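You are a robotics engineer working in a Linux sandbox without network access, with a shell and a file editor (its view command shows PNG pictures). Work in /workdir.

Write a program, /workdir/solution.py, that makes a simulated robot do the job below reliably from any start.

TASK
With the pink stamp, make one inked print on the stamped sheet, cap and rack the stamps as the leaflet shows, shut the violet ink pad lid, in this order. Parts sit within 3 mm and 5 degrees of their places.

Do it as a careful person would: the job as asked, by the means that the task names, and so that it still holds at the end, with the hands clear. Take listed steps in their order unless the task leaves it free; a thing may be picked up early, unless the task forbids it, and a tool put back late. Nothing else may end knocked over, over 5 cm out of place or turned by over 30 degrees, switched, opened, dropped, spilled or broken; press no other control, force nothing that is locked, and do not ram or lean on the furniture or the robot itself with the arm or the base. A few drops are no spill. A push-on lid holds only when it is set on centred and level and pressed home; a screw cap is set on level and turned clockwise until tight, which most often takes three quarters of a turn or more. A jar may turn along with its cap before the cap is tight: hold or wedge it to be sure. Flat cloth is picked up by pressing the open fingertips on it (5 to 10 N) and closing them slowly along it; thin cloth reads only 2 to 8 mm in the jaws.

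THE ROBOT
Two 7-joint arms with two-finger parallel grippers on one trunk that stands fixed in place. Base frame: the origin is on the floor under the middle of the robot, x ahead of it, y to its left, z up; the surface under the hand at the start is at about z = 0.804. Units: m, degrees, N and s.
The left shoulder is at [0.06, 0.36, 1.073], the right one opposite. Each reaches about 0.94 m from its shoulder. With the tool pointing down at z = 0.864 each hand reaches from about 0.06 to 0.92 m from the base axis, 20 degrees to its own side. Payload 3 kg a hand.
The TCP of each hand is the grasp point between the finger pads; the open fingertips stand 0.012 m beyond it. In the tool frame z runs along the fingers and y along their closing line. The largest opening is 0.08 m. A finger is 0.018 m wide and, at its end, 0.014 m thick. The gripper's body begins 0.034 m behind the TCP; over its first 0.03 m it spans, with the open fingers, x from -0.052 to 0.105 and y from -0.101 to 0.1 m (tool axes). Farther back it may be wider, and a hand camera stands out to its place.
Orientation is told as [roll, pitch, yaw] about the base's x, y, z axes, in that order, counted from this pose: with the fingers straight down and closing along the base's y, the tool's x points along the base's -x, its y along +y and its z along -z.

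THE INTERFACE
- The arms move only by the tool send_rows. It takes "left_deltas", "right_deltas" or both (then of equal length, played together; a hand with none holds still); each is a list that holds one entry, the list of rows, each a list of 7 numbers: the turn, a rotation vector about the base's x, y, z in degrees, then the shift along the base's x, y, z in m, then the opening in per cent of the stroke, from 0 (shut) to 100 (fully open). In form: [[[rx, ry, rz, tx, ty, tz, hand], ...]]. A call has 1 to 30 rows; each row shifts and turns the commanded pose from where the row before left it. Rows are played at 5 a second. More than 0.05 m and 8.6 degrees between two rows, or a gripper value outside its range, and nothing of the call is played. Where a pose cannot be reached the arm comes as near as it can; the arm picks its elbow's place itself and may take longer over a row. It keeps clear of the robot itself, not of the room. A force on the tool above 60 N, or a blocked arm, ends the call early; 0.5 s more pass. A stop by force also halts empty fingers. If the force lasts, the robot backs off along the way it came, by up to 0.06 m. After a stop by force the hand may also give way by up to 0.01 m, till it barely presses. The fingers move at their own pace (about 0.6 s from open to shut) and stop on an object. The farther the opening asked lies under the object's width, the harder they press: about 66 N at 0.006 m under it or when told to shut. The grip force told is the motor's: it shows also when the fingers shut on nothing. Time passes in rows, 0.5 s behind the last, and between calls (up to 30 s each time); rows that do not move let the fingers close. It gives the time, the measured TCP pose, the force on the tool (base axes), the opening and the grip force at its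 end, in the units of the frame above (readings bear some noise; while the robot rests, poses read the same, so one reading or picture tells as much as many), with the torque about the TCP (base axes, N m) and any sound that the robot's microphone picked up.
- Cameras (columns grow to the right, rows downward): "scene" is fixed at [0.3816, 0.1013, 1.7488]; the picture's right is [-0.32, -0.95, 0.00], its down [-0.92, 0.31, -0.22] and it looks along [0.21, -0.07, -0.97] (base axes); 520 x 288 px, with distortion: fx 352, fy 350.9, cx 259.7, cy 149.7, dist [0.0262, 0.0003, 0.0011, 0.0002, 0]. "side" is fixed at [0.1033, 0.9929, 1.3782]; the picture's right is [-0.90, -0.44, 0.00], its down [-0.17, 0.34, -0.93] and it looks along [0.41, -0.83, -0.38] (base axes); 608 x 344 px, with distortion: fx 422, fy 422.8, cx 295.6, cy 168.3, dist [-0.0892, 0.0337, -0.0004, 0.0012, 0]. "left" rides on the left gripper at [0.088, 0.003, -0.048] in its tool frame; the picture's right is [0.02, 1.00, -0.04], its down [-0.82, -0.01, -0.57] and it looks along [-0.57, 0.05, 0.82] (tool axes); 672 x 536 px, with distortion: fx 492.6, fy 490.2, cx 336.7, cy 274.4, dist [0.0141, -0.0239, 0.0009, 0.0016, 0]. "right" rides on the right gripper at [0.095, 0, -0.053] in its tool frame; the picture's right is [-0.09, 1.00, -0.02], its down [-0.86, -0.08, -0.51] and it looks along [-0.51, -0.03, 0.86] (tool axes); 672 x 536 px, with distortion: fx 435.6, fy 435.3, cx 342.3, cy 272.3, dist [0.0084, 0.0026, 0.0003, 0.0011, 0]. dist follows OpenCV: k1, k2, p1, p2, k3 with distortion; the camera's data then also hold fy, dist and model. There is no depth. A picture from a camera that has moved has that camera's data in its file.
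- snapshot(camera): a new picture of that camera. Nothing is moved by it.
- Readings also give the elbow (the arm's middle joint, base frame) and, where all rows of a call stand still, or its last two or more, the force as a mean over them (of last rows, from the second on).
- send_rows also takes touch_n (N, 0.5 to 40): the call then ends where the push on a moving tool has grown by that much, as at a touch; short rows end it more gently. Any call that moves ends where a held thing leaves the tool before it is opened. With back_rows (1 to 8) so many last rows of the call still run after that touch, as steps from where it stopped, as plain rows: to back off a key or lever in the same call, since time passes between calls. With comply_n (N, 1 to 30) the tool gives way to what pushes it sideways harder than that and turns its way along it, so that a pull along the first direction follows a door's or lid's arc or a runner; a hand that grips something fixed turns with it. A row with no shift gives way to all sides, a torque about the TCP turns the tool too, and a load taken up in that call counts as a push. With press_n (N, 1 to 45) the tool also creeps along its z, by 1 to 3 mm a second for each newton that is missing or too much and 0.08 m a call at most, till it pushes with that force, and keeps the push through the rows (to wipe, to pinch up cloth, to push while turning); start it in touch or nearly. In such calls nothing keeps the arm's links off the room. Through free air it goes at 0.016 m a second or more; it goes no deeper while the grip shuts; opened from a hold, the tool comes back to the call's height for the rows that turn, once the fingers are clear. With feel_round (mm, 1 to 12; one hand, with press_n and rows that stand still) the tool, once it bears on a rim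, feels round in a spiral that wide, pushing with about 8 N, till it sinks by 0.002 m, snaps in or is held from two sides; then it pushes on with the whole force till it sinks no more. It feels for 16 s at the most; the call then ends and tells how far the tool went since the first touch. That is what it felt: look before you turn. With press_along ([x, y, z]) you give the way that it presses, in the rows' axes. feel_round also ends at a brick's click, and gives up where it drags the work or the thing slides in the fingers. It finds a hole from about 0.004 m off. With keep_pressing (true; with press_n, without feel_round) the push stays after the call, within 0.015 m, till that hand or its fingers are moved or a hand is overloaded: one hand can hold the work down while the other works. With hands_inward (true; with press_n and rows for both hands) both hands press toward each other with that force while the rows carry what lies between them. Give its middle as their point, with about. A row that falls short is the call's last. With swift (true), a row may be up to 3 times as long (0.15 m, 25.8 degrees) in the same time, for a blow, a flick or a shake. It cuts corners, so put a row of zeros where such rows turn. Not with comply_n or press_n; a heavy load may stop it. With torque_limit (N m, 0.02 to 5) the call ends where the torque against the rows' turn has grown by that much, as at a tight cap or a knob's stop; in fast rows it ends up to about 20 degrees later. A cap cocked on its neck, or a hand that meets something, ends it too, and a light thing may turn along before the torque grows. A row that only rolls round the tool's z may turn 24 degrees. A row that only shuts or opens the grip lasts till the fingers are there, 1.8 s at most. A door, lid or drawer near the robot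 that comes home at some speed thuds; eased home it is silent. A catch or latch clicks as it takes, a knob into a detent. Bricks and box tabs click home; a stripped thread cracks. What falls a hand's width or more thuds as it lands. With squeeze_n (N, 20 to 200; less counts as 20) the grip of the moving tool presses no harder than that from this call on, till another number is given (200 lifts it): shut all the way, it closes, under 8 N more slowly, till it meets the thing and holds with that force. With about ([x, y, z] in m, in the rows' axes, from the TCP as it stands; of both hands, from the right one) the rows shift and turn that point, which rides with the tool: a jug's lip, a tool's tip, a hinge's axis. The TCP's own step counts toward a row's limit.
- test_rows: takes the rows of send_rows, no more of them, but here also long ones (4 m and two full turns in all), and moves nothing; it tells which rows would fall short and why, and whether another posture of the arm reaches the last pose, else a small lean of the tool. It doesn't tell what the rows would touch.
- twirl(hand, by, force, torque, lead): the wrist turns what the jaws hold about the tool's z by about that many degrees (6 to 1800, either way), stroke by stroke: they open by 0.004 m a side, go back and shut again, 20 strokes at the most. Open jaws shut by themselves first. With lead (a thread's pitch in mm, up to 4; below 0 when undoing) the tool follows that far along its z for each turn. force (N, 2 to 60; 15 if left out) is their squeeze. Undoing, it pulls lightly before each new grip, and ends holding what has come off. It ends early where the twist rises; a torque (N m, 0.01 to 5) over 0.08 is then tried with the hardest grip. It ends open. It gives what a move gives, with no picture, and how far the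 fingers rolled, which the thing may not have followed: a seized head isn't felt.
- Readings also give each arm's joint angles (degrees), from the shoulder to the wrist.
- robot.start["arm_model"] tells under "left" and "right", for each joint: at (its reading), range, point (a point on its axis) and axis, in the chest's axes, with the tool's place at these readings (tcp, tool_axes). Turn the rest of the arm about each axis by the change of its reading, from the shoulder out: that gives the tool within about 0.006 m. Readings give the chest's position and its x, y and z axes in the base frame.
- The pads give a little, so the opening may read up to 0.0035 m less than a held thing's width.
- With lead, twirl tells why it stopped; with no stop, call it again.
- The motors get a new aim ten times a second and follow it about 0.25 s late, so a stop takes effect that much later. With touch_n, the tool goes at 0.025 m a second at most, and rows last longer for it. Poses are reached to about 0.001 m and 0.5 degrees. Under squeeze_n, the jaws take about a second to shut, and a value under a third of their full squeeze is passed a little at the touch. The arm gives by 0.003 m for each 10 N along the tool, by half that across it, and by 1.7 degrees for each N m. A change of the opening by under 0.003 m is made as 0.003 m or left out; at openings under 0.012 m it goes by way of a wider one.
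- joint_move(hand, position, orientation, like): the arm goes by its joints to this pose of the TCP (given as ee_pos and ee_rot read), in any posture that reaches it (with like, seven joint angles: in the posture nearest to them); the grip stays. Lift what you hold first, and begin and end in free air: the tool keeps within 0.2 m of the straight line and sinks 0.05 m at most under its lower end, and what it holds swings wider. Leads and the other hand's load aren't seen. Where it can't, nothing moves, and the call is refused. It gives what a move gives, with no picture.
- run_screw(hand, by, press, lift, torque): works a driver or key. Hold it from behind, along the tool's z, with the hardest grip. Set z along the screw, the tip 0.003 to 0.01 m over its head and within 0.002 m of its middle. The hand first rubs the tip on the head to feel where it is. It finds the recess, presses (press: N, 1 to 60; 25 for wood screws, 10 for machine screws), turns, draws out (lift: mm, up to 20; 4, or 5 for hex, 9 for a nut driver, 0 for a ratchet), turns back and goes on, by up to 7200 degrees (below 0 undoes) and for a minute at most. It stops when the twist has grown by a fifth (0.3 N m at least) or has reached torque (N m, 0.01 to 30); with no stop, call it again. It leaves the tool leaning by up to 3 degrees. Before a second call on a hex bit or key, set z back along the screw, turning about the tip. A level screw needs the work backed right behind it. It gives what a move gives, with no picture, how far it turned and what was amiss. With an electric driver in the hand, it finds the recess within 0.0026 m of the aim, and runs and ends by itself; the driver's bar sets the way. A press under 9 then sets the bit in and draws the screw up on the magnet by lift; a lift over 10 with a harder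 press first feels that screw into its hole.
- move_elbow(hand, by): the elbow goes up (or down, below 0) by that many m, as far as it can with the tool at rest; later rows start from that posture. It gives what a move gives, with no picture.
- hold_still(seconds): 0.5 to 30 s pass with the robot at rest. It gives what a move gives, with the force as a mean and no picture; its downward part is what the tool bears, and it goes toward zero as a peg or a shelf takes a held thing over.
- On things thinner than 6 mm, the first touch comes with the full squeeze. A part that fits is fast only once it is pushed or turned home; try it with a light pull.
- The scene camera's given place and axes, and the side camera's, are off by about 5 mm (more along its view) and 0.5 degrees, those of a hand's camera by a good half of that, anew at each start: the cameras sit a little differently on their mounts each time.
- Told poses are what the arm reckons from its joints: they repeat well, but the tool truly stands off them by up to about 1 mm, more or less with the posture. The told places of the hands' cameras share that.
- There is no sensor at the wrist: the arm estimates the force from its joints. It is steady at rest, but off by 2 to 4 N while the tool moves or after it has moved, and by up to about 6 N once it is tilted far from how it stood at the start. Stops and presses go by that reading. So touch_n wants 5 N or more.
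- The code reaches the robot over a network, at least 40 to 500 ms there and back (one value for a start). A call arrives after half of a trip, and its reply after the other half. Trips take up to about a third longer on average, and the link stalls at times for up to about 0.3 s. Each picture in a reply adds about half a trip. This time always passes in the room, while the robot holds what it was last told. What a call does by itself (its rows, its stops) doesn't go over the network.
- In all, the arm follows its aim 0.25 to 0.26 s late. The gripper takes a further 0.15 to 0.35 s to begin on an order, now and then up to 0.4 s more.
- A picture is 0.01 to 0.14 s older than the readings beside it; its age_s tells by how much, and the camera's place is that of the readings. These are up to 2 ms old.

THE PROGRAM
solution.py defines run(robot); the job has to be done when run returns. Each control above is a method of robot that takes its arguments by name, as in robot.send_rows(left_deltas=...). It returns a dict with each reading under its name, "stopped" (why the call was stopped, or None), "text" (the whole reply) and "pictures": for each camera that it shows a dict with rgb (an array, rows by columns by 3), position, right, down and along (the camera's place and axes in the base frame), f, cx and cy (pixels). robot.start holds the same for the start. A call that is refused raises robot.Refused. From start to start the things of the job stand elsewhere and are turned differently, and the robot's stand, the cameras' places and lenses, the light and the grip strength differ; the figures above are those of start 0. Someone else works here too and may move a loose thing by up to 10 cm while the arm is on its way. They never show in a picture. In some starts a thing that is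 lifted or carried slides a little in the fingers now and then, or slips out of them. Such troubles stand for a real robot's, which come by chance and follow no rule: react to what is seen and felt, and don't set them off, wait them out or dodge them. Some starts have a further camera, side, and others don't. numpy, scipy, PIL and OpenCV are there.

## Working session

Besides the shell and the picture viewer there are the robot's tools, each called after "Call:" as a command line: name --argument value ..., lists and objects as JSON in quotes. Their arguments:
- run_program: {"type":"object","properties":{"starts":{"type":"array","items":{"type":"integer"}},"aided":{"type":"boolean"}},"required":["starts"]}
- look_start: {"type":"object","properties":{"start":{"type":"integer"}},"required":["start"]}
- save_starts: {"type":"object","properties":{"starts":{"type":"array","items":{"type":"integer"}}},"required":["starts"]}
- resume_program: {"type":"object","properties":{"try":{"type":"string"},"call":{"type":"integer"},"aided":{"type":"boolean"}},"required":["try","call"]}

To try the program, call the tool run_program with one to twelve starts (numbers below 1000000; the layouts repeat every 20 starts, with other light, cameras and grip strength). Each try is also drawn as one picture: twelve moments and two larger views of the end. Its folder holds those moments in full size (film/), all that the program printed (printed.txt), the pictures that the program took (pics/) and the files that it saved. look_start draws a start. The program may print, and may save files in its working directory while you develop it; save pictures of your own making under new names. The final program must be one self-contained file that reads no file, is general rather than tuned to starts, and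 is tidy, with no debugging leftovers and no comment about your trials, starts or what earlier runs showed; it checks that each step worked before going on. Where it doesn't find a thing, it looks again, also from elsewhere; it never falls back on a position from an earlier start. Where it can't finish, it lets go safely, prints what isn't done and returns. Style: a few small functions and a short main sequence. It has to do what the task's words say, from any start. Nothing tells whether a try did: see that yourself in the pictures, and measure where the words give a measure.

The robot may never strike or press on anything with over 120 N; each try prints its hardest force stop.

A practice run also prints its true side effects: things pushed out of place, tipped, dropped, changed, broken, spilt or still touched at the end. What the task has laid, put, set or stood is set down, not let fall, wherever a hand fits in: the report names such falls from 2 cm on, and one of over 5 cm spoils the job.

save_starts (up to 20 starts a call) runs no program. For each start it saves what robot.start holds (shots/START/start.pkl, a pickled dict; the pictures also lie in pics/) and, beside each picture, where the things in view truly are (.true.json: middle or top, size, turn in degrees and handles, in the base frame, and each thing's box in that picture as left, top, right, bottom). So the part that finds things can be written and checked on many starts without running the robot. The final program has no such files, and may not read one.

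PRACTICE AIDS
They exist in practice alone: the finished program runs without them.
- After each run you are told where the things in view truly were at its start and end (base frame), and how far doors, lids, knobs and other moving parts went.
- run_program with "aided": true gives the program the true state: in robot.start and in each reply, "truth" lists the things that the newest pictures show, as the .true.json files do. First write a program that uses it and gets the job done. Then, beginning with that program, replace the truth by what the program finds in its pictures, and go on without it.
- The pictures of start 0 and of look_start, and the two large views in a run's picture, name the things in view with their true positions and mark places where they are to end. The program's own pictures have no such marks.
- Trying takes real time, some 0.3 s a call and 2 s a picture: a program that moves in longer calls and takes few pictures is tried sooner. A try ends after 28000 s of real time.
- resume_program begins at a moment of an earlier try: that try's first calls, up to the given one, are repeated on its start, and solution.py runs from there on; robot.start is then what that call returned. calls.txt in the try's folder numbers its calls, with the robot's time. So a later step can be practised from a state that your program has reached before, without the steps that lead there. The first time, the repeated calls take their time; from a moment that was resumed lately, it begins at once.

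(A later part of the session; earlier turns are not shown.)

Call:
run_program --starts '[239,240,241,242,243,244,245,246,247,248]'

```text
start 239: the program ran to its end; ended at 752 s after 434 calls; force stops 0; side effects: none; picture: runs/046_start239/film.png
truly, at the start (base frame, m): pink stamp middle [0.683, 0.008, 0.81], turned -77.0 degrees; stamped sheet middle [0.625, -0.279, 0.794], its own corners [[0.557, -0.152, 0.796], [0.499, -0.356, 0.794], [0.696, -0.41, 0.797], [0.75, -0.201, 0.794]], 100% lying open; wooden stamp stand middle [0.781, 0.053, 0.806], turned -117.0 degrees; teal stamp middle [0.722, 0.137, 0.81], turned 60.0 degrees; cream stamp middle [0.712, 0.065, 0.81], turned 84.0 degrees; pink stamp cap middle [0.646, 0.118, 0.799], turned -97.0 degrees; teal stamp cap middle [0.616, 0.064, 0.799], turned -110.0 degrees; cream stamp cap middle [0.673, 0.179, 0.799], turned -101.0 degrees; violet ink pad lid middle [0.734, -0.088, 0.81], turned to 160.1 degrees (shut 0.0, open 178.0); blank white sheet middle [0.765, 0.38, 0.794], its own corners [[0.711, 0.497, 0.796], [0.673, 0.29, 0.797], [0.818, 0.263, 0.794], [0.856, 0.47, 0.794]], 100% lying open; violet ink pad middle [0.677, -0.104, 0.799], turned -74.0 degrees; red ink pad lid middle [0.897, 0.346, 0.806], turned to -0.0 degrees (shut 0.0, open 178.0); red ink pad middle [0.896, 0.345, 0.799], turned -142.0 degrees; yellow slip middle [0.794, 0.61, 0.794], its own corners [[0.766, 0.696, 0.797], [0.722, 0.555, 0.794], [0.822, 0.523, 0.797], [0.866, 0.664, 0.794]], 100% lying open
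truly, at the end (base frame, m): pink stamp middle [0.814, 0.091, 0.828], turned -85.0 degrees; stamped sheet middle [0.625, -0.279, 0.794], its own corners [[0.557, -0.152, 0.796], [0.499, -0.356, 0.794], [0.696, -0.41, 0.797], [0.75, -0.201, 0.794]], 100% lying open; wooden stamp stand middle [0.781, 0.053, 0.806], turned -117.0 degrees; teal stamp middle [0.792, 0.048, 0.828], turned 60.0 degrees; cream stamp middle [0.771, 0.005, 0.828], turned 124.0 degrees; pink stamp cap middle [0.814, 0.091, 0.814], turned 3.0 degrees; teal stamp cap middle [0.792, 0.048, 0.814], turned -153.0 degrees; cream stamp cap middle [0.771, 0.005, 0.814], turned 15.0 degrees; violet ink pad lid middle [0.684, -0.105, 0.806], turned to -0.0 degrees (shut 0.0, open 178.0); blank white sheet middle [0.765, 0.38, 0.794], its own corners [[0.711, 0.497, 0.796], [0.673, 0.29, 0.797], [0.818, 0.263, 0.794], [0.856, 0.47, 0.794]], 100% lying open; red ink pad lid middle [0.897, 0.346, 0.806], turned to -0.0 degrees (shut 0.0, open 178.0); red ink pad middle [0.896, 0.345, 0.799], turned -142.0 degrees; yellow slip middle [0.794, 0.61, 0.794], its own corners [[0.766, 0.696, 0.797], [0.722, 0.555, 0.794], [0.822, 0.523, 0.797], [0.866, 0.664, 0.794]], 100% lying open; violet ink pad middle [0.684, -0.106, 0.799], turned -76.0 degrees
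truly, parts that move: violet ink pad lid turns from 0 (shut) to 178 (open) degrees: 160.1 at the start, -0 to 164.8 on the way, -0 at the end; red ink pad lid turns from 0 (shut) to 178 (open) degrees: -0 at the start, -0 to -0 on the way, -0 at the end

start 240: the program ran to its end; ended at 654 s after 417 calls; force stops 0; side effects: none; picture: runs/046_start240/film.png
truly, at the start (base frame, m): pink stamp middle [0.615, 0.032, 0.82], turned -66.0 degrees; stamped sheet middle [0.626, -0.27, 0.805], its own corners [[0.533, -0.16, 0.807], [0.519, -0.372, 0.805], [0.724, -0.383, 0.808], [0.732, -0.168, 0.805]], 100% lying open; wooden stamp stand middle [0.699, 0.096, 0.816], turned -105.0 degrees; teal stamp middle [0.644, 0.137, 0.82], turned 71.0 degrees; cream stamp middle [0.629, 0.085, 0.82], turned 82.0 degrees; pink stamp cap middle [0.558, 0.133, 0.81], turned -86.0 degrees; teal stamp cap middle [0.554, 0.045, 0.81], turned -99.0 degrees; cream stamp cap middle [0.594, 0.2, 0.81], turned -103.0 degrees; violet ink pad lid middle [0.639, -0.13, 0.814], turned to 173.4 degrees (shut 0.0, open 178.0); violet ink pad middle [0.588, -0.099, 0.809], turned -123.0 degrees; blank white sheet middle [0.625, 0.403, 0.805], its own corners [[0.548, 0.506, 0.807], [0.554, 0.296, 0.808], [0.702, 0.3, 0.805], [0.696, 0.51, 0.805]], 100% lying open; red ink pad lid middle [0.763, 0.39, 0.816], turned to -0.0 degrees (shut 0.0, open 178.0); red ink pad middle [0.763, 0.389, 0.809], turned -86.0 degrees; stamp stand leaflet middle [0.871, 0.047, 0.931], turned -88.0 degrees
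truly, at the end (base frame, m): pink stamp middle [0.722, 0.14, 0.838], turned -66.0 degrees; stamped sheet middle [0.626, -0.27, 0.805], its own corners [[0.533, -0.16, 0.807], [0.519, -0.372, 0.805], [0.724, -0.383, 0.808], [0.732, -0.168, 0.805]], 100% lying open; wooden stamp stand middle [0.699, 0.096, 0.816], turned -105.0 degrees; teal stamp middle [0.71, 0.092, 0.838], turned 69.0 degrees; cream stamp middle [0.698, 0.047, 0.838], turned 109.0 degrees; pink stamp cap middle [0.722, 0.14, 0.825], turned 0.0 degrees; teal stamp cap middle [0.71, 0.092, 0.825], turned -164.0 degrees; cream stamp cap middle [0.698, 0.047, 0.825], turned 20.0 degrees; violet ink pad lid middle [0.589, -0.103, 0.816], turned to -0.0 degrees (shut 0.0, open 178.0); blank white sheet middle [0.625, 0.403, 0.805], its own corners [[0.548, 0.506, 0.807], [0.554, 0.296, 0.808], [0.702, 0.3, 0.805], [0.696, 0.51, 0.805]], 100% lying open; violet ink pad middle [0.588, -0.104, 0.809], turned -123.0 degrees; red ink pad lid middle [0.763, 0.39, 0.816], turned to -0.0 degrees (shut 0.0, open 178.0); red ink pad middle [0.763, 0.389, 0.809], turned -86.0 degrees; yellow slip middle [0.605, 0.634, 0.805], its own corners [[0.56, 0.712, 0.807], [0.546, 0.565, 0.805], [0.651, 0.555, 0.808], [0.665, 0.703, 0.805]], 100% lying open
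truly, parts that move: violet ink pad lid turns from 0 (shut) to 178 (open) degrees: 173.4 at the start, -0 to 178 on the way, -0 at the end; red ink pad lid turns from 0 (shut) to 178 (open) degrees: -0 at the start, -0 to -0 on the way, -0 at the end

start 241: the program ran to its end; ended at 655 s after 405 calls; force stops 0; side effects: none; picture: runs/046_start241/film.png
truly, at the start (base frame, m): pink stamp middle [0.619, 0.081, 0.821], turned -62.0 degrees; stamped sheet middle [0.638, -0.232, 0.805], its own corners [[0.543, -0.123, 0.807], [0.532, -0.336, 0.805], [0.737, -0.343, 0.809], [0.742, -0.128, 0.805]], 100% lying open; wooden stamp stand middle [0.733, 0.095, 0.817], turned -94.0 degrees; teal stamp middle [0.638, 0.196, 0.821], turned 80.0 degrees; cream stamp middle [0.631, 0.137, 0.821], turned 91.0 degrees; pink stamp cap middle [0.555, 0.179, 0.81], turned -82.0 degrees; teal stamp cap middle [0.562, 0.092, 0.81], turned -90.0 degrees; cream stamp cap middle [0.579, 0.246, 0.81], turned -94.0 degrees; violet ink pad lid middle [0.68, -0.066, 0.821], turned to 160.8 degrees (shut 0.0, open 178.0); violet ink pad middle [0.628, -0.04, 0.81], turned -117.0 degrees; blank white sheet middle [0.625, 0.441, 0.805], its own corners [[0.546, 0.543, 0.808], [0.556, 0.333, 0.809], [0.703, 0.34, 0.805], [0.694, 0.55, 0.805]], 100% lying open; stamp stand leaflet middle [0.886, 0.094, 0.937], turned -93.0 degrees; red ink pad lid middle [0.775, 0.446, 0.817], turned to -0.0 degrees (shut 0.0, open 178.0); red ink pad middle [0.776, 0.445, 0.81], turned -83.0 degrees
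truly, at the end (base frame, m): pink stamp middle [0.748, 0.142, 0.839], turned -65.0 degrees; stamped sheet middle [0.638, -0.232, 0.805], its own corners [[0.543, -0.123, 0.808], [0.532, -0.336, 0.805], [0.737, -0.343, 0.809], [0.742, -0.128, 0.805]], 100% lying open; wooden stamp stand middle [0.733, 0.095, 0.817], turned -94.0 degrees; teal stamp middle [0.745, 0.094, 0.839], turned 76.0 degrees; cream stamp middle [0.741, 0.046, 0.839], turned 87.0 degrees; pink stamp cap middle [0.748, 0.142, 0.825], turned -3.0 degrees; teal stamp cap middle [0.745, 0.094, 0.825], turned -169.0 degrees; cream stamp cap middle [0.741, 0.046, 0.825], turned 14.0 degrees; violet ink pad lid middle [0.633, -0.045, 0.817], turned to -0.0 degrees (shut 0.0, open 178.0); blank white sheet middle [0.625, 0.441, 0.805], its own corners [[0.546, 0.543, 0.808], [0.556, 0.333, 0.809], [0.703, 0.34, 0.805], [0.694, 0.55, 0.805]], 100% lying open; red ink pad lid middle [0.775, 0.446, 0.817], turned to -0.0 degrees (shut 0.0, open 178.0); red ink pad middle [0.776, 0.445, 0.81], turned -83.0 degrees; yellow slip middle [0.601, 0.672, 0.805], its own corners [[0.555, 0.749, 0.808], [0.544, 0.602, 0.805], [0.648, 0.594, 0.809], [0.659, 0.741, 0.805]], 100% lying open; violet ink pad middle [0.633, -0.046, 0.81], turned -117.0 degrees; sponge middle [0.915, 0.421, 0.821]; stamp stand leaflet middle [0.886, 0.094, 0.937], turned -93.0 degrees
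truly, parts that move: violet ink pad lid turns from 0 (shut) to 178 (open) degrees: 160.8 at the start, -0 to 166.1 on the way, -0 at the end; red ink pad lid turns from 0 (shut) to 178 (open) degrees: -0 at the start, -0 to -0 on the way, -0 at the end

start 242: the program ran to its end; ended at 677 s after 425 calls; force stops 0; side effects: none; picture: runs/046_start242/film.png
truly, at the start (base frame, m): pink stamp middle [0.699, -0.044, 0.822], turned -55.0 degrees; stamped sheet middle [0.795, -0.317, 0.806], its own corners [[0.675, -0.237, 0.808], [0.721, -0.445, 0.806], [0.92, -0.398, 0.809], [0.869, -0.19, 0.806]], 100% lying open; wooden stamp stand middle [0.762, 0.035, 0.818], turned -73.0 degrees; teal stamp middle [0.676, 0.09, 0.822], turned 100.0 degrees; cream stamp middle [0.683, 0.013, 0.822], turned 103.0 degrees; pink stamp cap middle [0.624, 0.044, 0.811], turned -75.0 degrees; teal stamp cap middle [0.64, -0.034, 0.811], turned -70.0 degrees; cream stamp cap middle [0.608, 0.108, 0.811], turned -82.0 degrees; violet ink pad lid middle [0.749, -0.096, 0.821], turned to 162.7 degrees (shut 0.0, open 178.0); violet ink pad middle [0.718, -0.146, 0.811], turned -32.0 degrees; blank white sheet middle [0.605, 0.329, 0.806], its own corners [[0.503, 0.406, 0.809], [0.567, 0.207, 0.809], [0.708, 0.252, 0.806], [0.643, 0.452, 0.806]], 100% lying open; stamp stand leaflet middle [0.976, -0.051, 0.938], turned -72.0 degrees; red ink pad lid middle [0.754, 0.375, 0.818], turned to -0.0 degrees (shut 0.0, open 178.0)
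truly, at the end (base frame, m): pink stamp middle [0.759, 0.085, 0.84], turned -33.0 degrees; stamped sheet middle [0.795, -0.317, 0.806], its own corners [[0.675, -0.238, 0.808], [0.721, -0.445, 0.806], [0.92, -0.398, 0.809], [0.869, -0.19, 0.806]], 100% lying open; wooden stamp stand middle [0.761, 0.035, 0.818], turned -73.0 degrees; teal stamp middle [0.772, 0.039, 0.84], turned 97.0 degrees; cream stamp middle [0.787, -0.007, 0.84], turned 101.0 degrees; pink stamp cap middle [0.759, 0.085, 0.826], turned -13.0 degrees; teal stamp cap middle [0.772, 0.039, 0.826], turned 162.0 degrees; cream stamp cap middle [0.787, -0.007, 0.826], turned -8.0 degrees; violet ink pad lid middle [0.719, -0.143, 0.818], turned to -0.0 degrees (shut 0.0, open 178.0); blank white sheet middle [0.605, 0.329, 0.806], its own corners [[0.503, 0.406, 0.809], [0.567, 0.207, 0.809], [0.708, 0.252, 0.806], [0.643, 0.452, 0.806]], 100% lying open; yellow slip middle [0.522, 0.545, 0.806], its own corners [[0.456, 0.607, 0.809], [0.484, 0.462, 0.806], [0.587, 0.482, 0.809], [0.559, 0.628, 0.806]], 100% lying open; violet ink pad middle [0.72, -0.143, 0.811], turned -34.0 degrees; red ink pad lid middle [0.754, 0.375, 0.818], turned to -0.0 degrees (shut 0.0, open 178.0); red ink pad middle [0.755, 0.374, 0.811], turned -31.0 degrees; desk lamp middle [0.725, 0.62, 1.034], turned -75.0 degrees; sponge middle [0.88, 0.334, 0.822]
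truly, parts that move: violet ink pad lid turns from 0 (shut) to 178 (open) degrees: 162.7 at the start, -0 to 167.4 on the way, -0 at the end; red ink pad lid turns from 0 (shut) to 178 (open) degrees: -0 at the start, -0 to -0 on the way, -0 at the end; desk lamp switch slides from 0 (shut) to 2 (open) mm: -0 at the start, -0 to -0 on the way, -0 at the end

start 243: the program ran to its end; ended at 714 s after 430 calls; force stops 0; side effects: none; picture: runs/046_start243/film.png
truly, at the start (base frame, m): pink stamp middle [0.611, -0.125, 0.809], turned -73.0 degrees; stamped sheet middle [0.617, -0.414, 0.793], its own corners [[0.528, -0.301, 0.795], [0.507, -0.513, 0.793], [0.711, -0.53, 0.796], [0.727, -0.316, 0.793]], 100% lying open; wooden stamp stand middle [0.7, -0.069, 0.805], turned -112.0 degrees; teal stamp middle [0.63, 0.003, 0.809], turned 79.0 degrees; cream stamp middle [0.627, -0.051, 0.809], turned 90.0 degrees; pink stamp cap middle [0.566, -0.018, 0.798], turned -93.0 degrees; teal stamp cap middle [0.553, -0.1, 0.798], turned -91.0 degrees; cream stamp cap middle [0.577, 0.06, 0.798], turned -95.0 degrees; violet ink pad lid middle [0.634, -0.229, 0.808], turned to 160.8 degrees (shut 0.0, open 178.0); blank white sheet middle [0.637, 0.259, 0.793], its own corners [[0.563, 0.364, 0.796], [0.563, 0.154, 0.796], [0.711, 0.154, 0.793], [0.711, 0.364, 0.793]], 100% lying open; violet ink pad middle [0.581, -0.203, 0.798], turned -118.0 degrees; red ink pad lid middle [0.778, 0.258, 0.805], turned to -0.0 degrees (shut 0.0, open 178.0); red ink pad middle [0.779, 0.257, 0.798], turned -39.0 degrees; stamp stand leaflet middle [0.882, -0.056, 0.923], turned -89.0 degrees
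truly, at the end (base frame, m): pink stamp middle [0.728, -0.03, 0.827], turned -70.0 degrees; stamped sheet middle [0.617, -0.414, 0.793], its own corners [[0.528, -0.301, 0.795], [0.507, -0.513, 0.793], [0.711, -0.53, 0.796], [0.727, -0.316, 0.793]], 100% lying open; wooden stamp stand middle [0.7, -0.07, 0.805], turned -112.0 degrees; teal stamp middle [0.712, -0.074, 0.827], turned 85.0 degrees; cream stamp middle [0.694, -0.118, 0.827], turned 101.0 degrees; pink stamp cap middle [0.728, -0.03, 0.813], turned -1.0 degrees; teal stamp cap middle [0.712, -0.074, 0.813], turned 8.0 degrees; cream stamp cap middle [0.694, -0.118, 0.813], turned -1.0 degrees; violet ink pad lid middle [0.589, -0.204, 0.805], turned to -0.0 degrees (shut 0.0, open 178.0); violet ink pad middle [0.589, -0.205, 0.798], turned -118.0 degrees; blank white sheet middle [0.637, 0.259, 0.793], its own corners [[0.563, 0.364, 0.796], [0.563, 0.154, 0.796], [0.711, 0.154, 0.793], [0.711, 0.364, 0.793]], 100% lying open; yellow slip middle [0.625, 0.49, 0.793], its own corners [[0.582, 0.57, 0.796], [0.563, 0.423, 0.793], [0.667, 0.41, 0.796], [0.686, 0.557, 0.793]], 100% lying open; red ink pad lid middle [0.778, 0.258, 0.805], turned to -0.0 degrees (shut 0.0, open 178.0); red ink pad middle [0.779, 0.257, 0.798], turned -39.0 degrees; desk lamp middle [0.841, 0.498, 1.021], turned -93.0 degrees; desk lamp switch middle [0.91, 0.447, 0.815], slid to -0.0 (shut 0.0, open 0.002)
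truly, parts that move: violet ink pad lid turns from 0 (shut) to 178 (open) degrees: 160.8 at the start, -0 to 166.5 on the way, -0 at the end; red ink pad lid turns from 0 (shut) to 178 (open) degrees: -0 at the start, -0 to -0 on the way, -0 at the end; desk lamp switch slides from 0 (shut) to 2 (open) mm: -0 at the start, -0 to -0 on the way, -0 at the end

start 244: the program ran to its end; ended at 707 s after 385 calls; force stops 0; side effects: none; picture: runs/046_start244/film.png
truly, at the start (base frame, m): pink stamp middle [0.639, 0.035, 0.816], turned -49.0 degrees; stamped sheet middle [0.73, -0.239, 0.8], its own corners [[0.611, -0.156, 0.802], [0.653, -0.365, 0.8], [0.853, -0.322, 0.803], [0.806, -0.112, 0.8]], 100% lying open; wooden stamp stand middle [0.733, 0.102, 0.812], turned -75.0 degrees; teal stamp middle [0.627, 0.169, 0.816], turned 93.0 degrees; cream stamp middle [0.647, 0.117, 0.816], turned 114.0 degrees; pink stamp cap middle [0.554, 0.115, 0.805], turned -69.0 degrees; teal stamp cap middle [0.577, 0.049, 0.805], turned -77.0 degrees; cream stamp cap middle [0.556, 0.197, 0.805], turned -71.0 degrees; violet ink pad lid middle [0.696, -0.051, 0.816], turned to 159.6 degrees (shut 0.0, open 178.0); violet ink pad middle [0.638, -0.057, 0.805], turned -86.0 degrees; blank white sheet middle [0.553, 0.411, 0.8], its own corners [[0.452, 0.491, 0.802], [0.513, 0.29, 0.803], [0.654, 0.332, 0.8], [0.594, 0.533, 0.8]], 100% lying open; red ink pad lid middle [0.69, 0.433, 0.812], turned to -0.0 degrees (shut 0.0, open 178.0); red ink pad middle [0.69, 0.432, 0.805], turned -126.0 degrees
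truly, at the end (base frame, m): pink stamp middle [0.733, 0.151, 0.834], turned -57.0 degrees; stamped sheet middle [0.73, -0.239, 0.8], its own corners [[0.611, -0.156, 0.802], [0.653, -0.365, 0.8], [0.853, -0.322, 0.803], [0.806, -0.112, 0.8]], 100% lying open; wooden stamp stand middle [0.733, 0.101, 0.812], turned -75.0 degrees; teal stamp middle [0.745, 0.104, 0.834], turned 93.0 degrees; cream stamp middle [0.757, 0.058, 0.834], turned 114.0 degrees; pink stamp cap middle [0.733, 0.151, 0.82], turned -23.0 degrees; teal stamp cap middle [0.745, 0.104, 0.82], turned 178.0 degrees; cream stamp cap middle [0.757, 0.058, 0.82], turned 175.0 degrees; violet ink pad lid middle [0.645, -0.055, 0.812], turned to -0.0 degrees (shut 0.0, open 178.0); blank white sheet middle [0.553, 0.411, 0.8], its own corners [[0.452, 0.491, 0.802], [0.513, 0.29, 0.803], [0.654, 0.332, 0.8], [0.594, 0.533, 0.8]], 100% lying open; red ink pad lid middle [0.69, 0.433, 0.812], turned to -0.0 degrees (shut 0.0, open 178.0); red ink pad middle [0.69, 0.432, 0.805], turned -126.0 degrees; yellow slip middle [0.474, 0.629, 0.8], its own corners [[0.41, 0.693, 0.803], [0.435, 0.547, 0.8], [0.538, 0.565, 0.803], [0.514, 0.711, 0.8]], 100% lying open; violet ink pad middle [0.645, -0.056, 0.805], turned -87.0 degrees; sponge middle [0.88, 0.439, 0.816]; desk lamp middle [0.679, 0.699, 1.027], turned -76.0 degrees
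truly, parts that move: violet ink pad lid turns from 0 (shut) to 178 (open) degrees: 159.6 at the start, -0 to 165.5 on the way, -0 at the end; red ink pad lid turns from 0 (shut) to 178 (open) degrees: -0 at the start, -0 to -0 on the way, -0 at the end; desk lamp switch slides from 0 (shut) to 2 (open) mm: -0 at the start, -0 to -0 on the way, -0 at the end

start 245: the program ran to its end; ended at 739 s after 507 calls; force stops 0; side effects: none; picture: runs/046_start245/film.png
truly, at the start (base frame, m): pink stamp middle [0.674, 0.023, 0.816], turned -56.0 degrees; stamped sheet middle [0.766, -0.251, 0.801], its own corners [[0.646, -0.169, 0.803], [0.689, -0.378, 0.8], [0.889, -0.334, 0.804], [0.841, -0.124, 0.8]], 100% lying open; wooden stamp stand middle [0.74, 0.091, 0.812], turned -90.0 degrees; teal stamp middle [0.662, 0.15, 0.816], turned 96.0 degrees; cream stamp middle [0.664, 0.096, 0.816], turned 96.0 degrees; pink stamp cap middle [0.6, 0.113, 0.805], turned -76.0 degrees; teal stamp cap middle [0.619, 0.028, 0.805], turned -74.0 degrees; cream stamp cap middle [0.602, 0.2, 0.805], turned -89.0 degrees; violet ink pad lid middle [0.79, -0.134, 0.817], turned to 158.9 degrees (shut 0.0, open 178.0); blank white sheet middle [0.585, 0.398, 0.801], its own corners [[0.484, 0.477, 0.803], [0.545, 0.276, 0.804], [0.687, 0.319, 0.8], [0.625, 0.52, 0.8]], 100% lying open; violet ink pad middle [0.753, -0.087, 0.805], turned -143.0 degrees; red ink pad lid middle [0.71, 0.44, 0.812], turned to -0.0 degrees (shut 0.0, open 178.0); red ink pad middle [0.711, 0.44, 0.805], turned -52.0 degrees; stamp stand leaflet middle [0.939, 0.082, 0.926], turned -77.0 degrees; sponge middle [0.902, 0.436, 0.817]
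truly, at the end (base frame, m): pink stamp middle [0.753, 0.139, 0.834], turned -82.0 degrees; stamped sheet middle [0.766, -0.251, 0.801], its own corners [[0.646, -0.169, 0.803], [0.689, -0.378, 0.8], [0.889, -0.334, 0.804], [0.841, -0.124, 0.8]], 100% lying open; wooden stamp stand middle [0.74, 0.091, 0.812], turned -90.0 degrees; teal stamp middle [0.753, 0.091, 0.834], turned 95.0 degrees; cream stamp middle [0.752, 0.044, 0.834], turned 95.0 degrees; pink stamp cap middle [0.753, 0.139, 0.82], turned -34.0 degrees; teal stamp cap middle [0.753, 0.091, 0.82], turned 170.0 degrees; cream stamp cap middle [0.752, 0.044, 0.82], turned -171.0 degrees; violet ink pad lid middle [0.756, -0.094, 0.812], turned to -0.0 degrees (shut 0.0, open 178.0); blank white sheet middle [0.585, 0.398, 0.801], its own corners [[0.484, 0.477, 0.803], [0.545, 0.276, 0.804], [0.687, 0.319, 0.8], [0.625, 0.52, 0.8]], 100% lying open; red ink pad lid middle [0.71, 0.44, 0.812], turned to -0.0 degrees (shut 0.0, open 178.0); red ink pad middle [0.711, 0.44, 0.805], turned -52.0 degrees; yellow slip middle [0.505, 0.615, 0.801], its own corners [[0.441, 0.679, 0.803], [0.466, 0.533, 0.8], [0.57, 0.552, 0.804], [0.544, 0.697, 0.8]], 100% lying open; violet ink pad middle [0.755, -0.095, 0.805], turned -144.0 degrees; sponge middle [0.902, 0.436, 0.817]; desk lamp middle [0.71, 0.687, 1.028], turned -76.0 degrees
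truly, parts that move: violet ink pad lid turns from 0 (shut) to 178 (open) degrees: 158.9 at the start, -0 to 168.5 on the way, -0 at the end; red ink pad lid turns from 0 (shut) to 178 (open) degrees: -0 at the start, -0 to -0 on the way, -0 at the end; desk lamp switch slides from 0 (shut) to 2 (open) mm: -0 at the start, -0 to -0 on the way, -0 at the end

start 246: the program ran to its end; ended at 813 s after 513 calls; force stops 0; side effects: none; picture: runs/046_start246/film.png
truly, at the start (base frame, m): pink stamp middle [0.645, -0.037, 0.812], turned -62.0 degrees; stamped sheet middle [0.71, -0.318, 0.796], its own corners [[0.599, -0.226, 0.798], [0.622, -0.437, 0.796], [0.825, -0.413, 0.799], [0.797, -0.2, 0.796]], 100% lying open; wooden stamp stand middle [0.75, 0.069, 0.808], turned -80.0 degrees; teal stamp middle [0.644, 0.087, 0.812], turned 86.0 degrees; cream stamp middle [0.662, 0.042, 0.812], turned 102.0 degrees; pink stamp cap middle [0.58, 0.06, 0.801], turned -82.0 degrees; teal stamp cap middle [0.579, -0.025, 0.801], turned -84.0 degrees; cream stamp cap middle [0.59, 0.139, 0.801], turned -83.0 degrees; violet ink pad lid middle [0.693, -0.103, 0.803], turned to 178.0 degrees (shut 0.0, open 178.0); blank white sheet middle [0.593, 0.345, 0.796], its own corners [[0.5, 0.433, 0.799], [0.541, 0.228, 0.799], [0.686, 0.257, 0.796], [0.645, 0.463, 0.796]], 100% lying open; violet ink pad middle [0.661, -0.153, 0.801], turned -33.0 degrees; red ink pad lid middle [0.742, 0.365, 0.808], turned to -0.0 degrees (shut 0.0, open 178.0); red ink pad middle [0.741, 0.364, 0.801], turned -130.0 degrees
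truly, at the end (base frame, m): pink stamp middle [0.754, 0.118, 0.83], turned -65.0 degrees; stamped sheet middle [0.71, -0.318, 0.796], its own corners [[0.599, -0.226, 0.798], [0.622, -0.437, 0.796], [0.825, -0.413, 0.799], [0.797, -0.2, 0.796]], 100% lying open; wooden stamp stand middle [0.75, 0.069, 0.808], turned -80.0 degrees; teal stamp middle [0.763, 0.071, 0.83], turned 94.0 degrees; cream stamp middle [0.77, 0.024, 0.83], turned 92.0 degrees; pink stamp cap middle [0.754, 0.118, 0.816], turned -19.0 degrees; teal stamp cap middle [0.763, 0.071, 0.816], turned -180.0 degrees; cream stamp cap middle [0.77, 0.024, 0.816], turned 173.0 degrees; violet ink pad lid middle [0.667, -0.15, 0.808], turned to -0.0 degrees (shut 0.0, open 178.0); blank white sheet middle [0.593, 0.345, 0.796], its own corners [[0.5, 0.433, 0.799], [0.541, 0.228, 0.799], [0.686, 0.257, 0.796], [0.645, 0.463, 0.796]], 100% lying open; violet ink pad middle [0.668, -0.15, 0.801], turned -33.0 degrees; yellow slip middle [0.534, 0.569, 0.796], its own corners [[0.476, 0.638, 0.799], [0.488, 0.491, 0.796], [0.592, 0.499, 0.799], [0.581, 0.647, 0.796]], 100% lying open; red ink pad lid middle [0.742, 0.365, 0.808], turned to -0.0 degrees (shut 0.0, open 178.0); red ink pad middle [0.741, 0.364, 0.801], turned -130.0 degrees; desk lamp middle [0.745, 0.62, 1.024], turned -81.0 degrees; desk lamp switch middle [0.823, 0.585, 0.818], slid to -0.0 (shut 0.0, open 0.002)
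truly, parts that move: violet ink pad lid turns from 0 (shut) to 178 (open) degrees: 178 at the start, 0 to 178 on the way, -0 at the end; red ink pad lid turns from 0 (shut) to 178 (open) degrees: -0 at the start, -0 to -0 on the way, -0 at the end; desk lamp switch slides from 0 (shut) to 2 (open) mm: -0 at the start, -0 to -0 on the way, -0 at the end

start 247: the program ran to its end; ended at 723 s after 445 calls; force stops 0; side effects: none; picture: runs/046_start247/film.png
truly, at the start (base frame, m): pink stamp middle [0.651, -0.07, 0.813], turned -57.0 degrees; stamped sheet middle [0.689, -0.381, 0.798], its own corners [[0.585, -0.281, 0.8], [0.593, -0.494, 0.798], [0.797, -0.483, 0.801], [0.784, -0.269, 0.798]], 100% lying open; wooden stamp stand middle [0.754, -0.038, 0.809], turned -97.0 degrees; teal stamp middle [0.655, 0.049, 0.813], turned 75.0 degrees; cream stamp middle [0.675, -0.006, 0.813], turned 101.0 degrees; pink stamp cap middle [0.578, 0.021, 0.803], turned -77.0 degrees; teal stamp cap middle [0.571, -0.05, 0.803], turned -95.0 degrees; cream stamp cap middle [0.605, 0.093, 0.803], turned -84.0 degrees; violet ink pad lid middle [0.71, -0.213, 0.808], turned to 170.5 degrees (shut 0.0, open 178.0); violet ink pad middle [0.65, -0.217, 0.803], turned -87.0 degrees; blank white sheet middle [0.617, 0.288, 0.798], its own corners [[0.53, 0.383, 0.8], [0.558, 0.175, 0.801], [0.705, 0.194, 0.798], [0.677, 0.402, 0.798]], 100% lying open; red ink pad lid middle [0.765, 0.304, 0.809], turned to -0.0 degrees (shut 0.0, open 178.0); red ink pad middle [0.765, 0.303, 0.803], turned -83.0 degrees; sponge middle [0.921, 0.304, 0.814]; stamp stand leaflet middle [0.917, -0.11, 0.92], turned -89.0 degrees
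truly, at the end (base frame, m): pink stamp middle [0.772, 0.009, 0.832], turned -58.0 degrees; stamped sheet middle [0.689, -0.381, 0.798], its own corners [[0.585, -0.281, 0.8], [0.593, -0.494, 0.798], [0.797, -0.483, 0.801], [0.784, -0.269, 0.798]], 100% lying open; wooden stamp stand middle [0.754, -0.038, 0.809], turned -97.0 degrees; teal stamp middle [0.765, -0.039, 0.832], turned 70.0 degrees; cream stamp middle [0.76, -0.087, 0.832], turned 94.0 degrees; pink stamp cap middle [0.772, 0.009, 0.818], turned -16.0 degrees; teal stamp cap middle [0.765, -0.039, 0.818], turned -2.0 degrees; cream stamp cap middle [0.76, -0.087, 0.818], turned -8.0 degrees; violet ink pad lid middle [0.656, -0.215, 0.809], turned to -0.0 degrees (shut 0.0, open 178.0); blank white sheet middle [0.617, 0.288, 0.798], its own corners [[0.53, 0.383, 0.8], [0.558, 0.175, 0.801], [0.705, 0.194, 0.798], [0.677, 0.402, 0.798]], 100% lying open; yellow slip middle [0.574, 0.516, 0.798], its own corners [[0.521, 0.589, 0.8], [0.522, 0.441, 0.798], [0.627, 0.442, 0.801], [0.626, 0.59, 0.798]], 100% lying open; violet ink pad middle [0.657, -0.216, 0.803], turned -88.0 degrees; red ink pad lid middle [0.765, 0.304, 0.809], turned to -0.0 degrees (shut 0.0, open 178.0); red ink pad middle [0.765, 0.303, 0.803], turned -83.0 degrees; desk lamp middle [0.788, 0.553, 1.025], turned -85.0 degrees; desk lamp switch middle [0.863, 0.512, 0.819], slid to -0.0 (shut 0.0, open 0.002)
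truly, parts that move: violet ink pad lid turns from 0 (shut) to 178 (open) degrees: 170.5 at the start, -0 to 174.8 on the way, -0 at the end; red ink pad lid turns from 0 (shut) to 178 (open) degrees: -0 at the start, -0 to -0 on the way, -0 at the end; desk lamp switch slides from 0 (shut) to 2 (open) mm: -0 at the start, -0 to -0 on the way, -0 at the end
cap_stamp: cannot find the cream stamp where it was

start 248: the program ran to its end; ended at 683 s after 427 calls; force stops 0; side effects: none; picture: runs/046_start248/film.png
truly, at the start (base frame, m): pink stamp middle [0.609, 0.017, 0.811], turned -56.0 degrees; stamped sheet middle [0.667, -0.268, 0.796], its own corners [[0.557, -0.175, 0.798], [0.579, -0.387, 0.795], [0.783, -0.362, 0.799], [0.755, -0.149, 0.795]], 100% lying open; wooden stamp stand middle [0.7, 0.101, 0.807], turned -81.0 degrees; teal stamp middle [0.594, 0.147, 0.811], turned 89.0 degrees; cream stamp middle [0.63, 0.094, 0.811], turned 107.0 degrees; pink stamp cap middle [0.535, 0.106, 0.8], turned -76.0 degrees; teal stamp cap middle [0.536, 0.032, 0.8], turned -81.0 degrees; cream stamp cap middle [0.549, 0.184, 0.8], turned -78.0 degrees; violet ink pad lid middle [0.683, -0.094, 0.804], turned to 173.7 degrees (shut 0.0, open 178.0); violet ink pad middle [0.625, -0.107, 0.8], turned -78.0 degrees; blank white sheet middle [0.551, 0.396, 0.796], its own corners [[0.458, 0.484, 0.798], [0.5, 0.278, 0.799], [0.645, 0.307, 0.795], [0.603, 0.513, 0.795]], 100% lying open; red ink pad lid middle [0.681, 0.424, 0.807], turned to -0.0 degrees (shut 0.0, open 178.0); red ink pad middle [0.682, 0.424, 0.8], turned -59.0 degrees; stamp stand leaflet middle [0.881, 0.066, 0.923], turned -77.0 degrees
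truly, at the end (base frame, m): pink stamp middle [0.705, 0.151, 0.829], turned -54.0 degrees; stamped sheet middle [0.667, -0.268, 0.796], its own corners [[0.557, -0.175, 0.798], [0.579, -0.387, 0.795], [0.783, -0.362, 0.799], [0.755, -0.149, 0.795]], 100% lying open; wooden stamp stand middle [0.701, 0.101, 0.807], turned -81.0 degrees; teal stamp middle [0.713, 0.103, 0.829], turned 90.0 degrees; cream stamp middle [0.72, 0.056, 0.829], turned 107.0 degrees; pink stamp cap middle [0.705, 0.151, 0.815], turned -9.0 degrees; teal stamp cap middle [0.713, 0.103, 0.815], turned -178.0 degrees; cream stamp cap middle [0.72, 0.056, 0.815], turned 180.0 degrees; violet ink pad lid middle [0.628, -0.106, 0.807], turned to -0.0 degrees (shut 0.0, open 178.0); blank white sheet middle [0.551, 0.396, 0.796], its own corners [[0.458, 0.484, 0.798], [0.5, 0.278, 0.799], [0.645, 0.307, 0.795], [0.603, 0.513, 0.795]], 100% lying open; violet ink pad middle [0.628, -0.107, 0.8], turned -79.0 degrees; red ink pad lid middle [0.681, 0.424, 0.807], turned to -0.0 degrees (shut 0.0, open 178.0); red ink pad middle [0.682, 0.424, 0.8], turned -59.0 degrees; yellow slip middle [0.493, 0.619, 0.796], its own corners [[0.435, 0.689, 0.798], [0.446, 0.542, 0.795], [0.551, 0.55, 0.799], [0.54, 0.697, 0.795]], 100% lying open; sponge middle [0.856, 0.452, 0.812]
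truly, parts that move: violet ink pad lid turns from 0 (shut) to 178 (open) degrees: 173.7 at the start, -0 to 178 on the way, -0 at the end; red ink pad lid turns from 0 (shut) to 178 (open) degrees: -0 at the start, -0 to -0 on the way, -0 at the end; desk lamp switch slides from 0 (shut) to 2 (open) mm: -0 at the start, -0 to -0 on the way, -0 at the end
```

View /workdir/v/prints046.png

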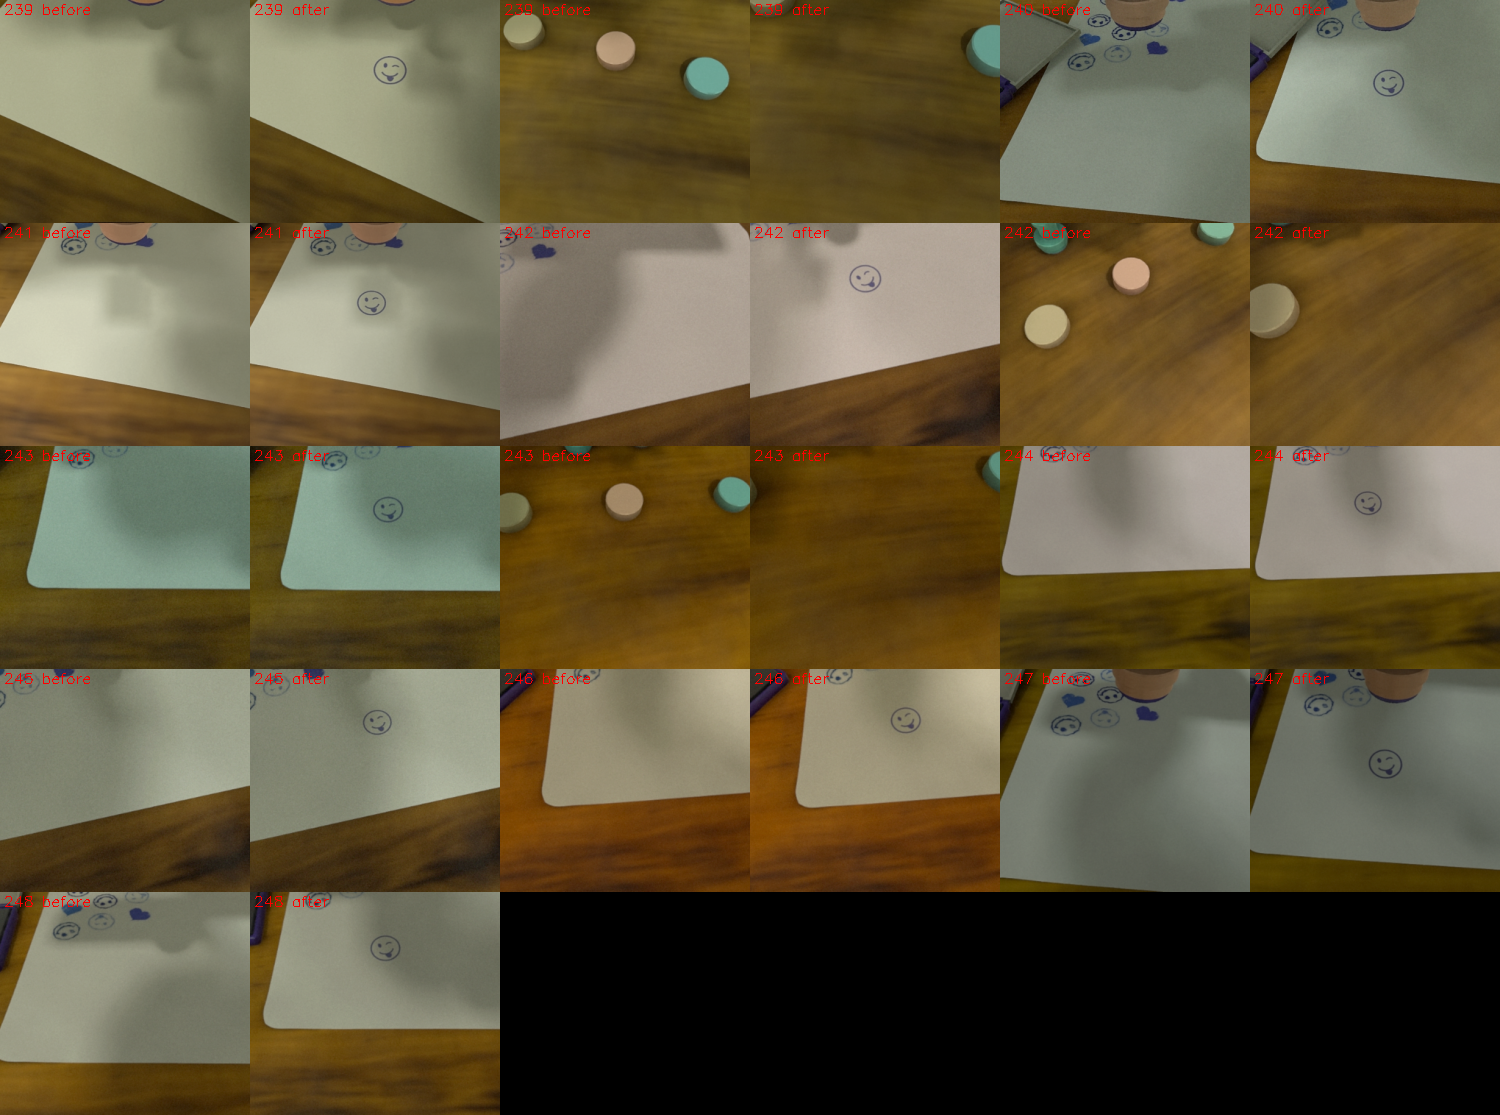

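View /workdir/runs/046_start247/film.png

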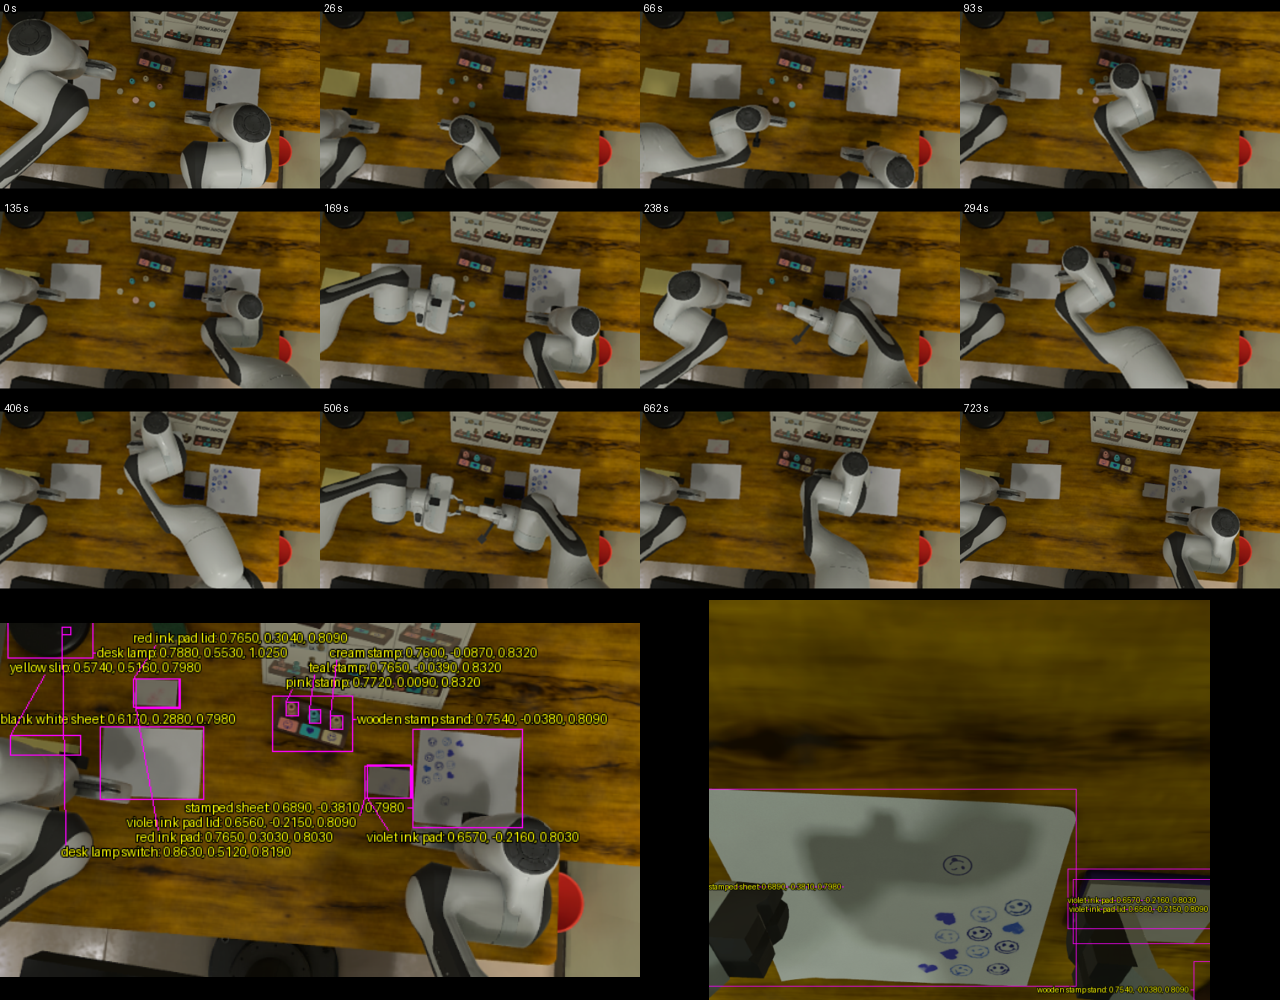

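```bash
cd /workdir && python - <<'E'
import glob,json,cv2,numpy as np
def show(f,tag,size=(375,299)):
    im=cv2.imread(f)[::-1,::-1];im=(255*(im/255.)**.75).astype(np.uint8);im=cv2.resize(im,size,interpolation=cv2.INTER_AREA);cv2.putText(im,tag,(3,14),0,.5,(0,0,255));return im
def sheet(ims,n,out):
    while len(ims)%n: ims.append(ims[0]*0)
    cv2.imwrite(out,np.vstack([np.hstack(ims[i:i+n]) for i in range(0,len(ims),n)]))
ims=[]
for run in sorted(glob.glob('runs/046_*')):
    F=[f for f in sorted(glob.glob(run+'/pics/*.png')) if not f.split('/')[-1].startswith('000')]
    ims.append(show(F[2],run[-3:],(450,359)))
sheet(ims,4,'v/leaf046.png')
t={int(l.split()[0]):float(l.split()[1]) for l in open('runs/046_start247/calls.txt') if l[0].isdigit()}
F=[f for f in sorted(glob.glob('runs/046_start247/pics/*.png')) if 400<t.get(int(f.split('/')[-1][:3]),0)<470]
sheet([show(f,f.split('/')[-1]+' %.0fs'%t[int(f.split('/')[-1][:3])]) for f in F[:12]],4,'v/r247.png')
E
```

```text
(no output)
```

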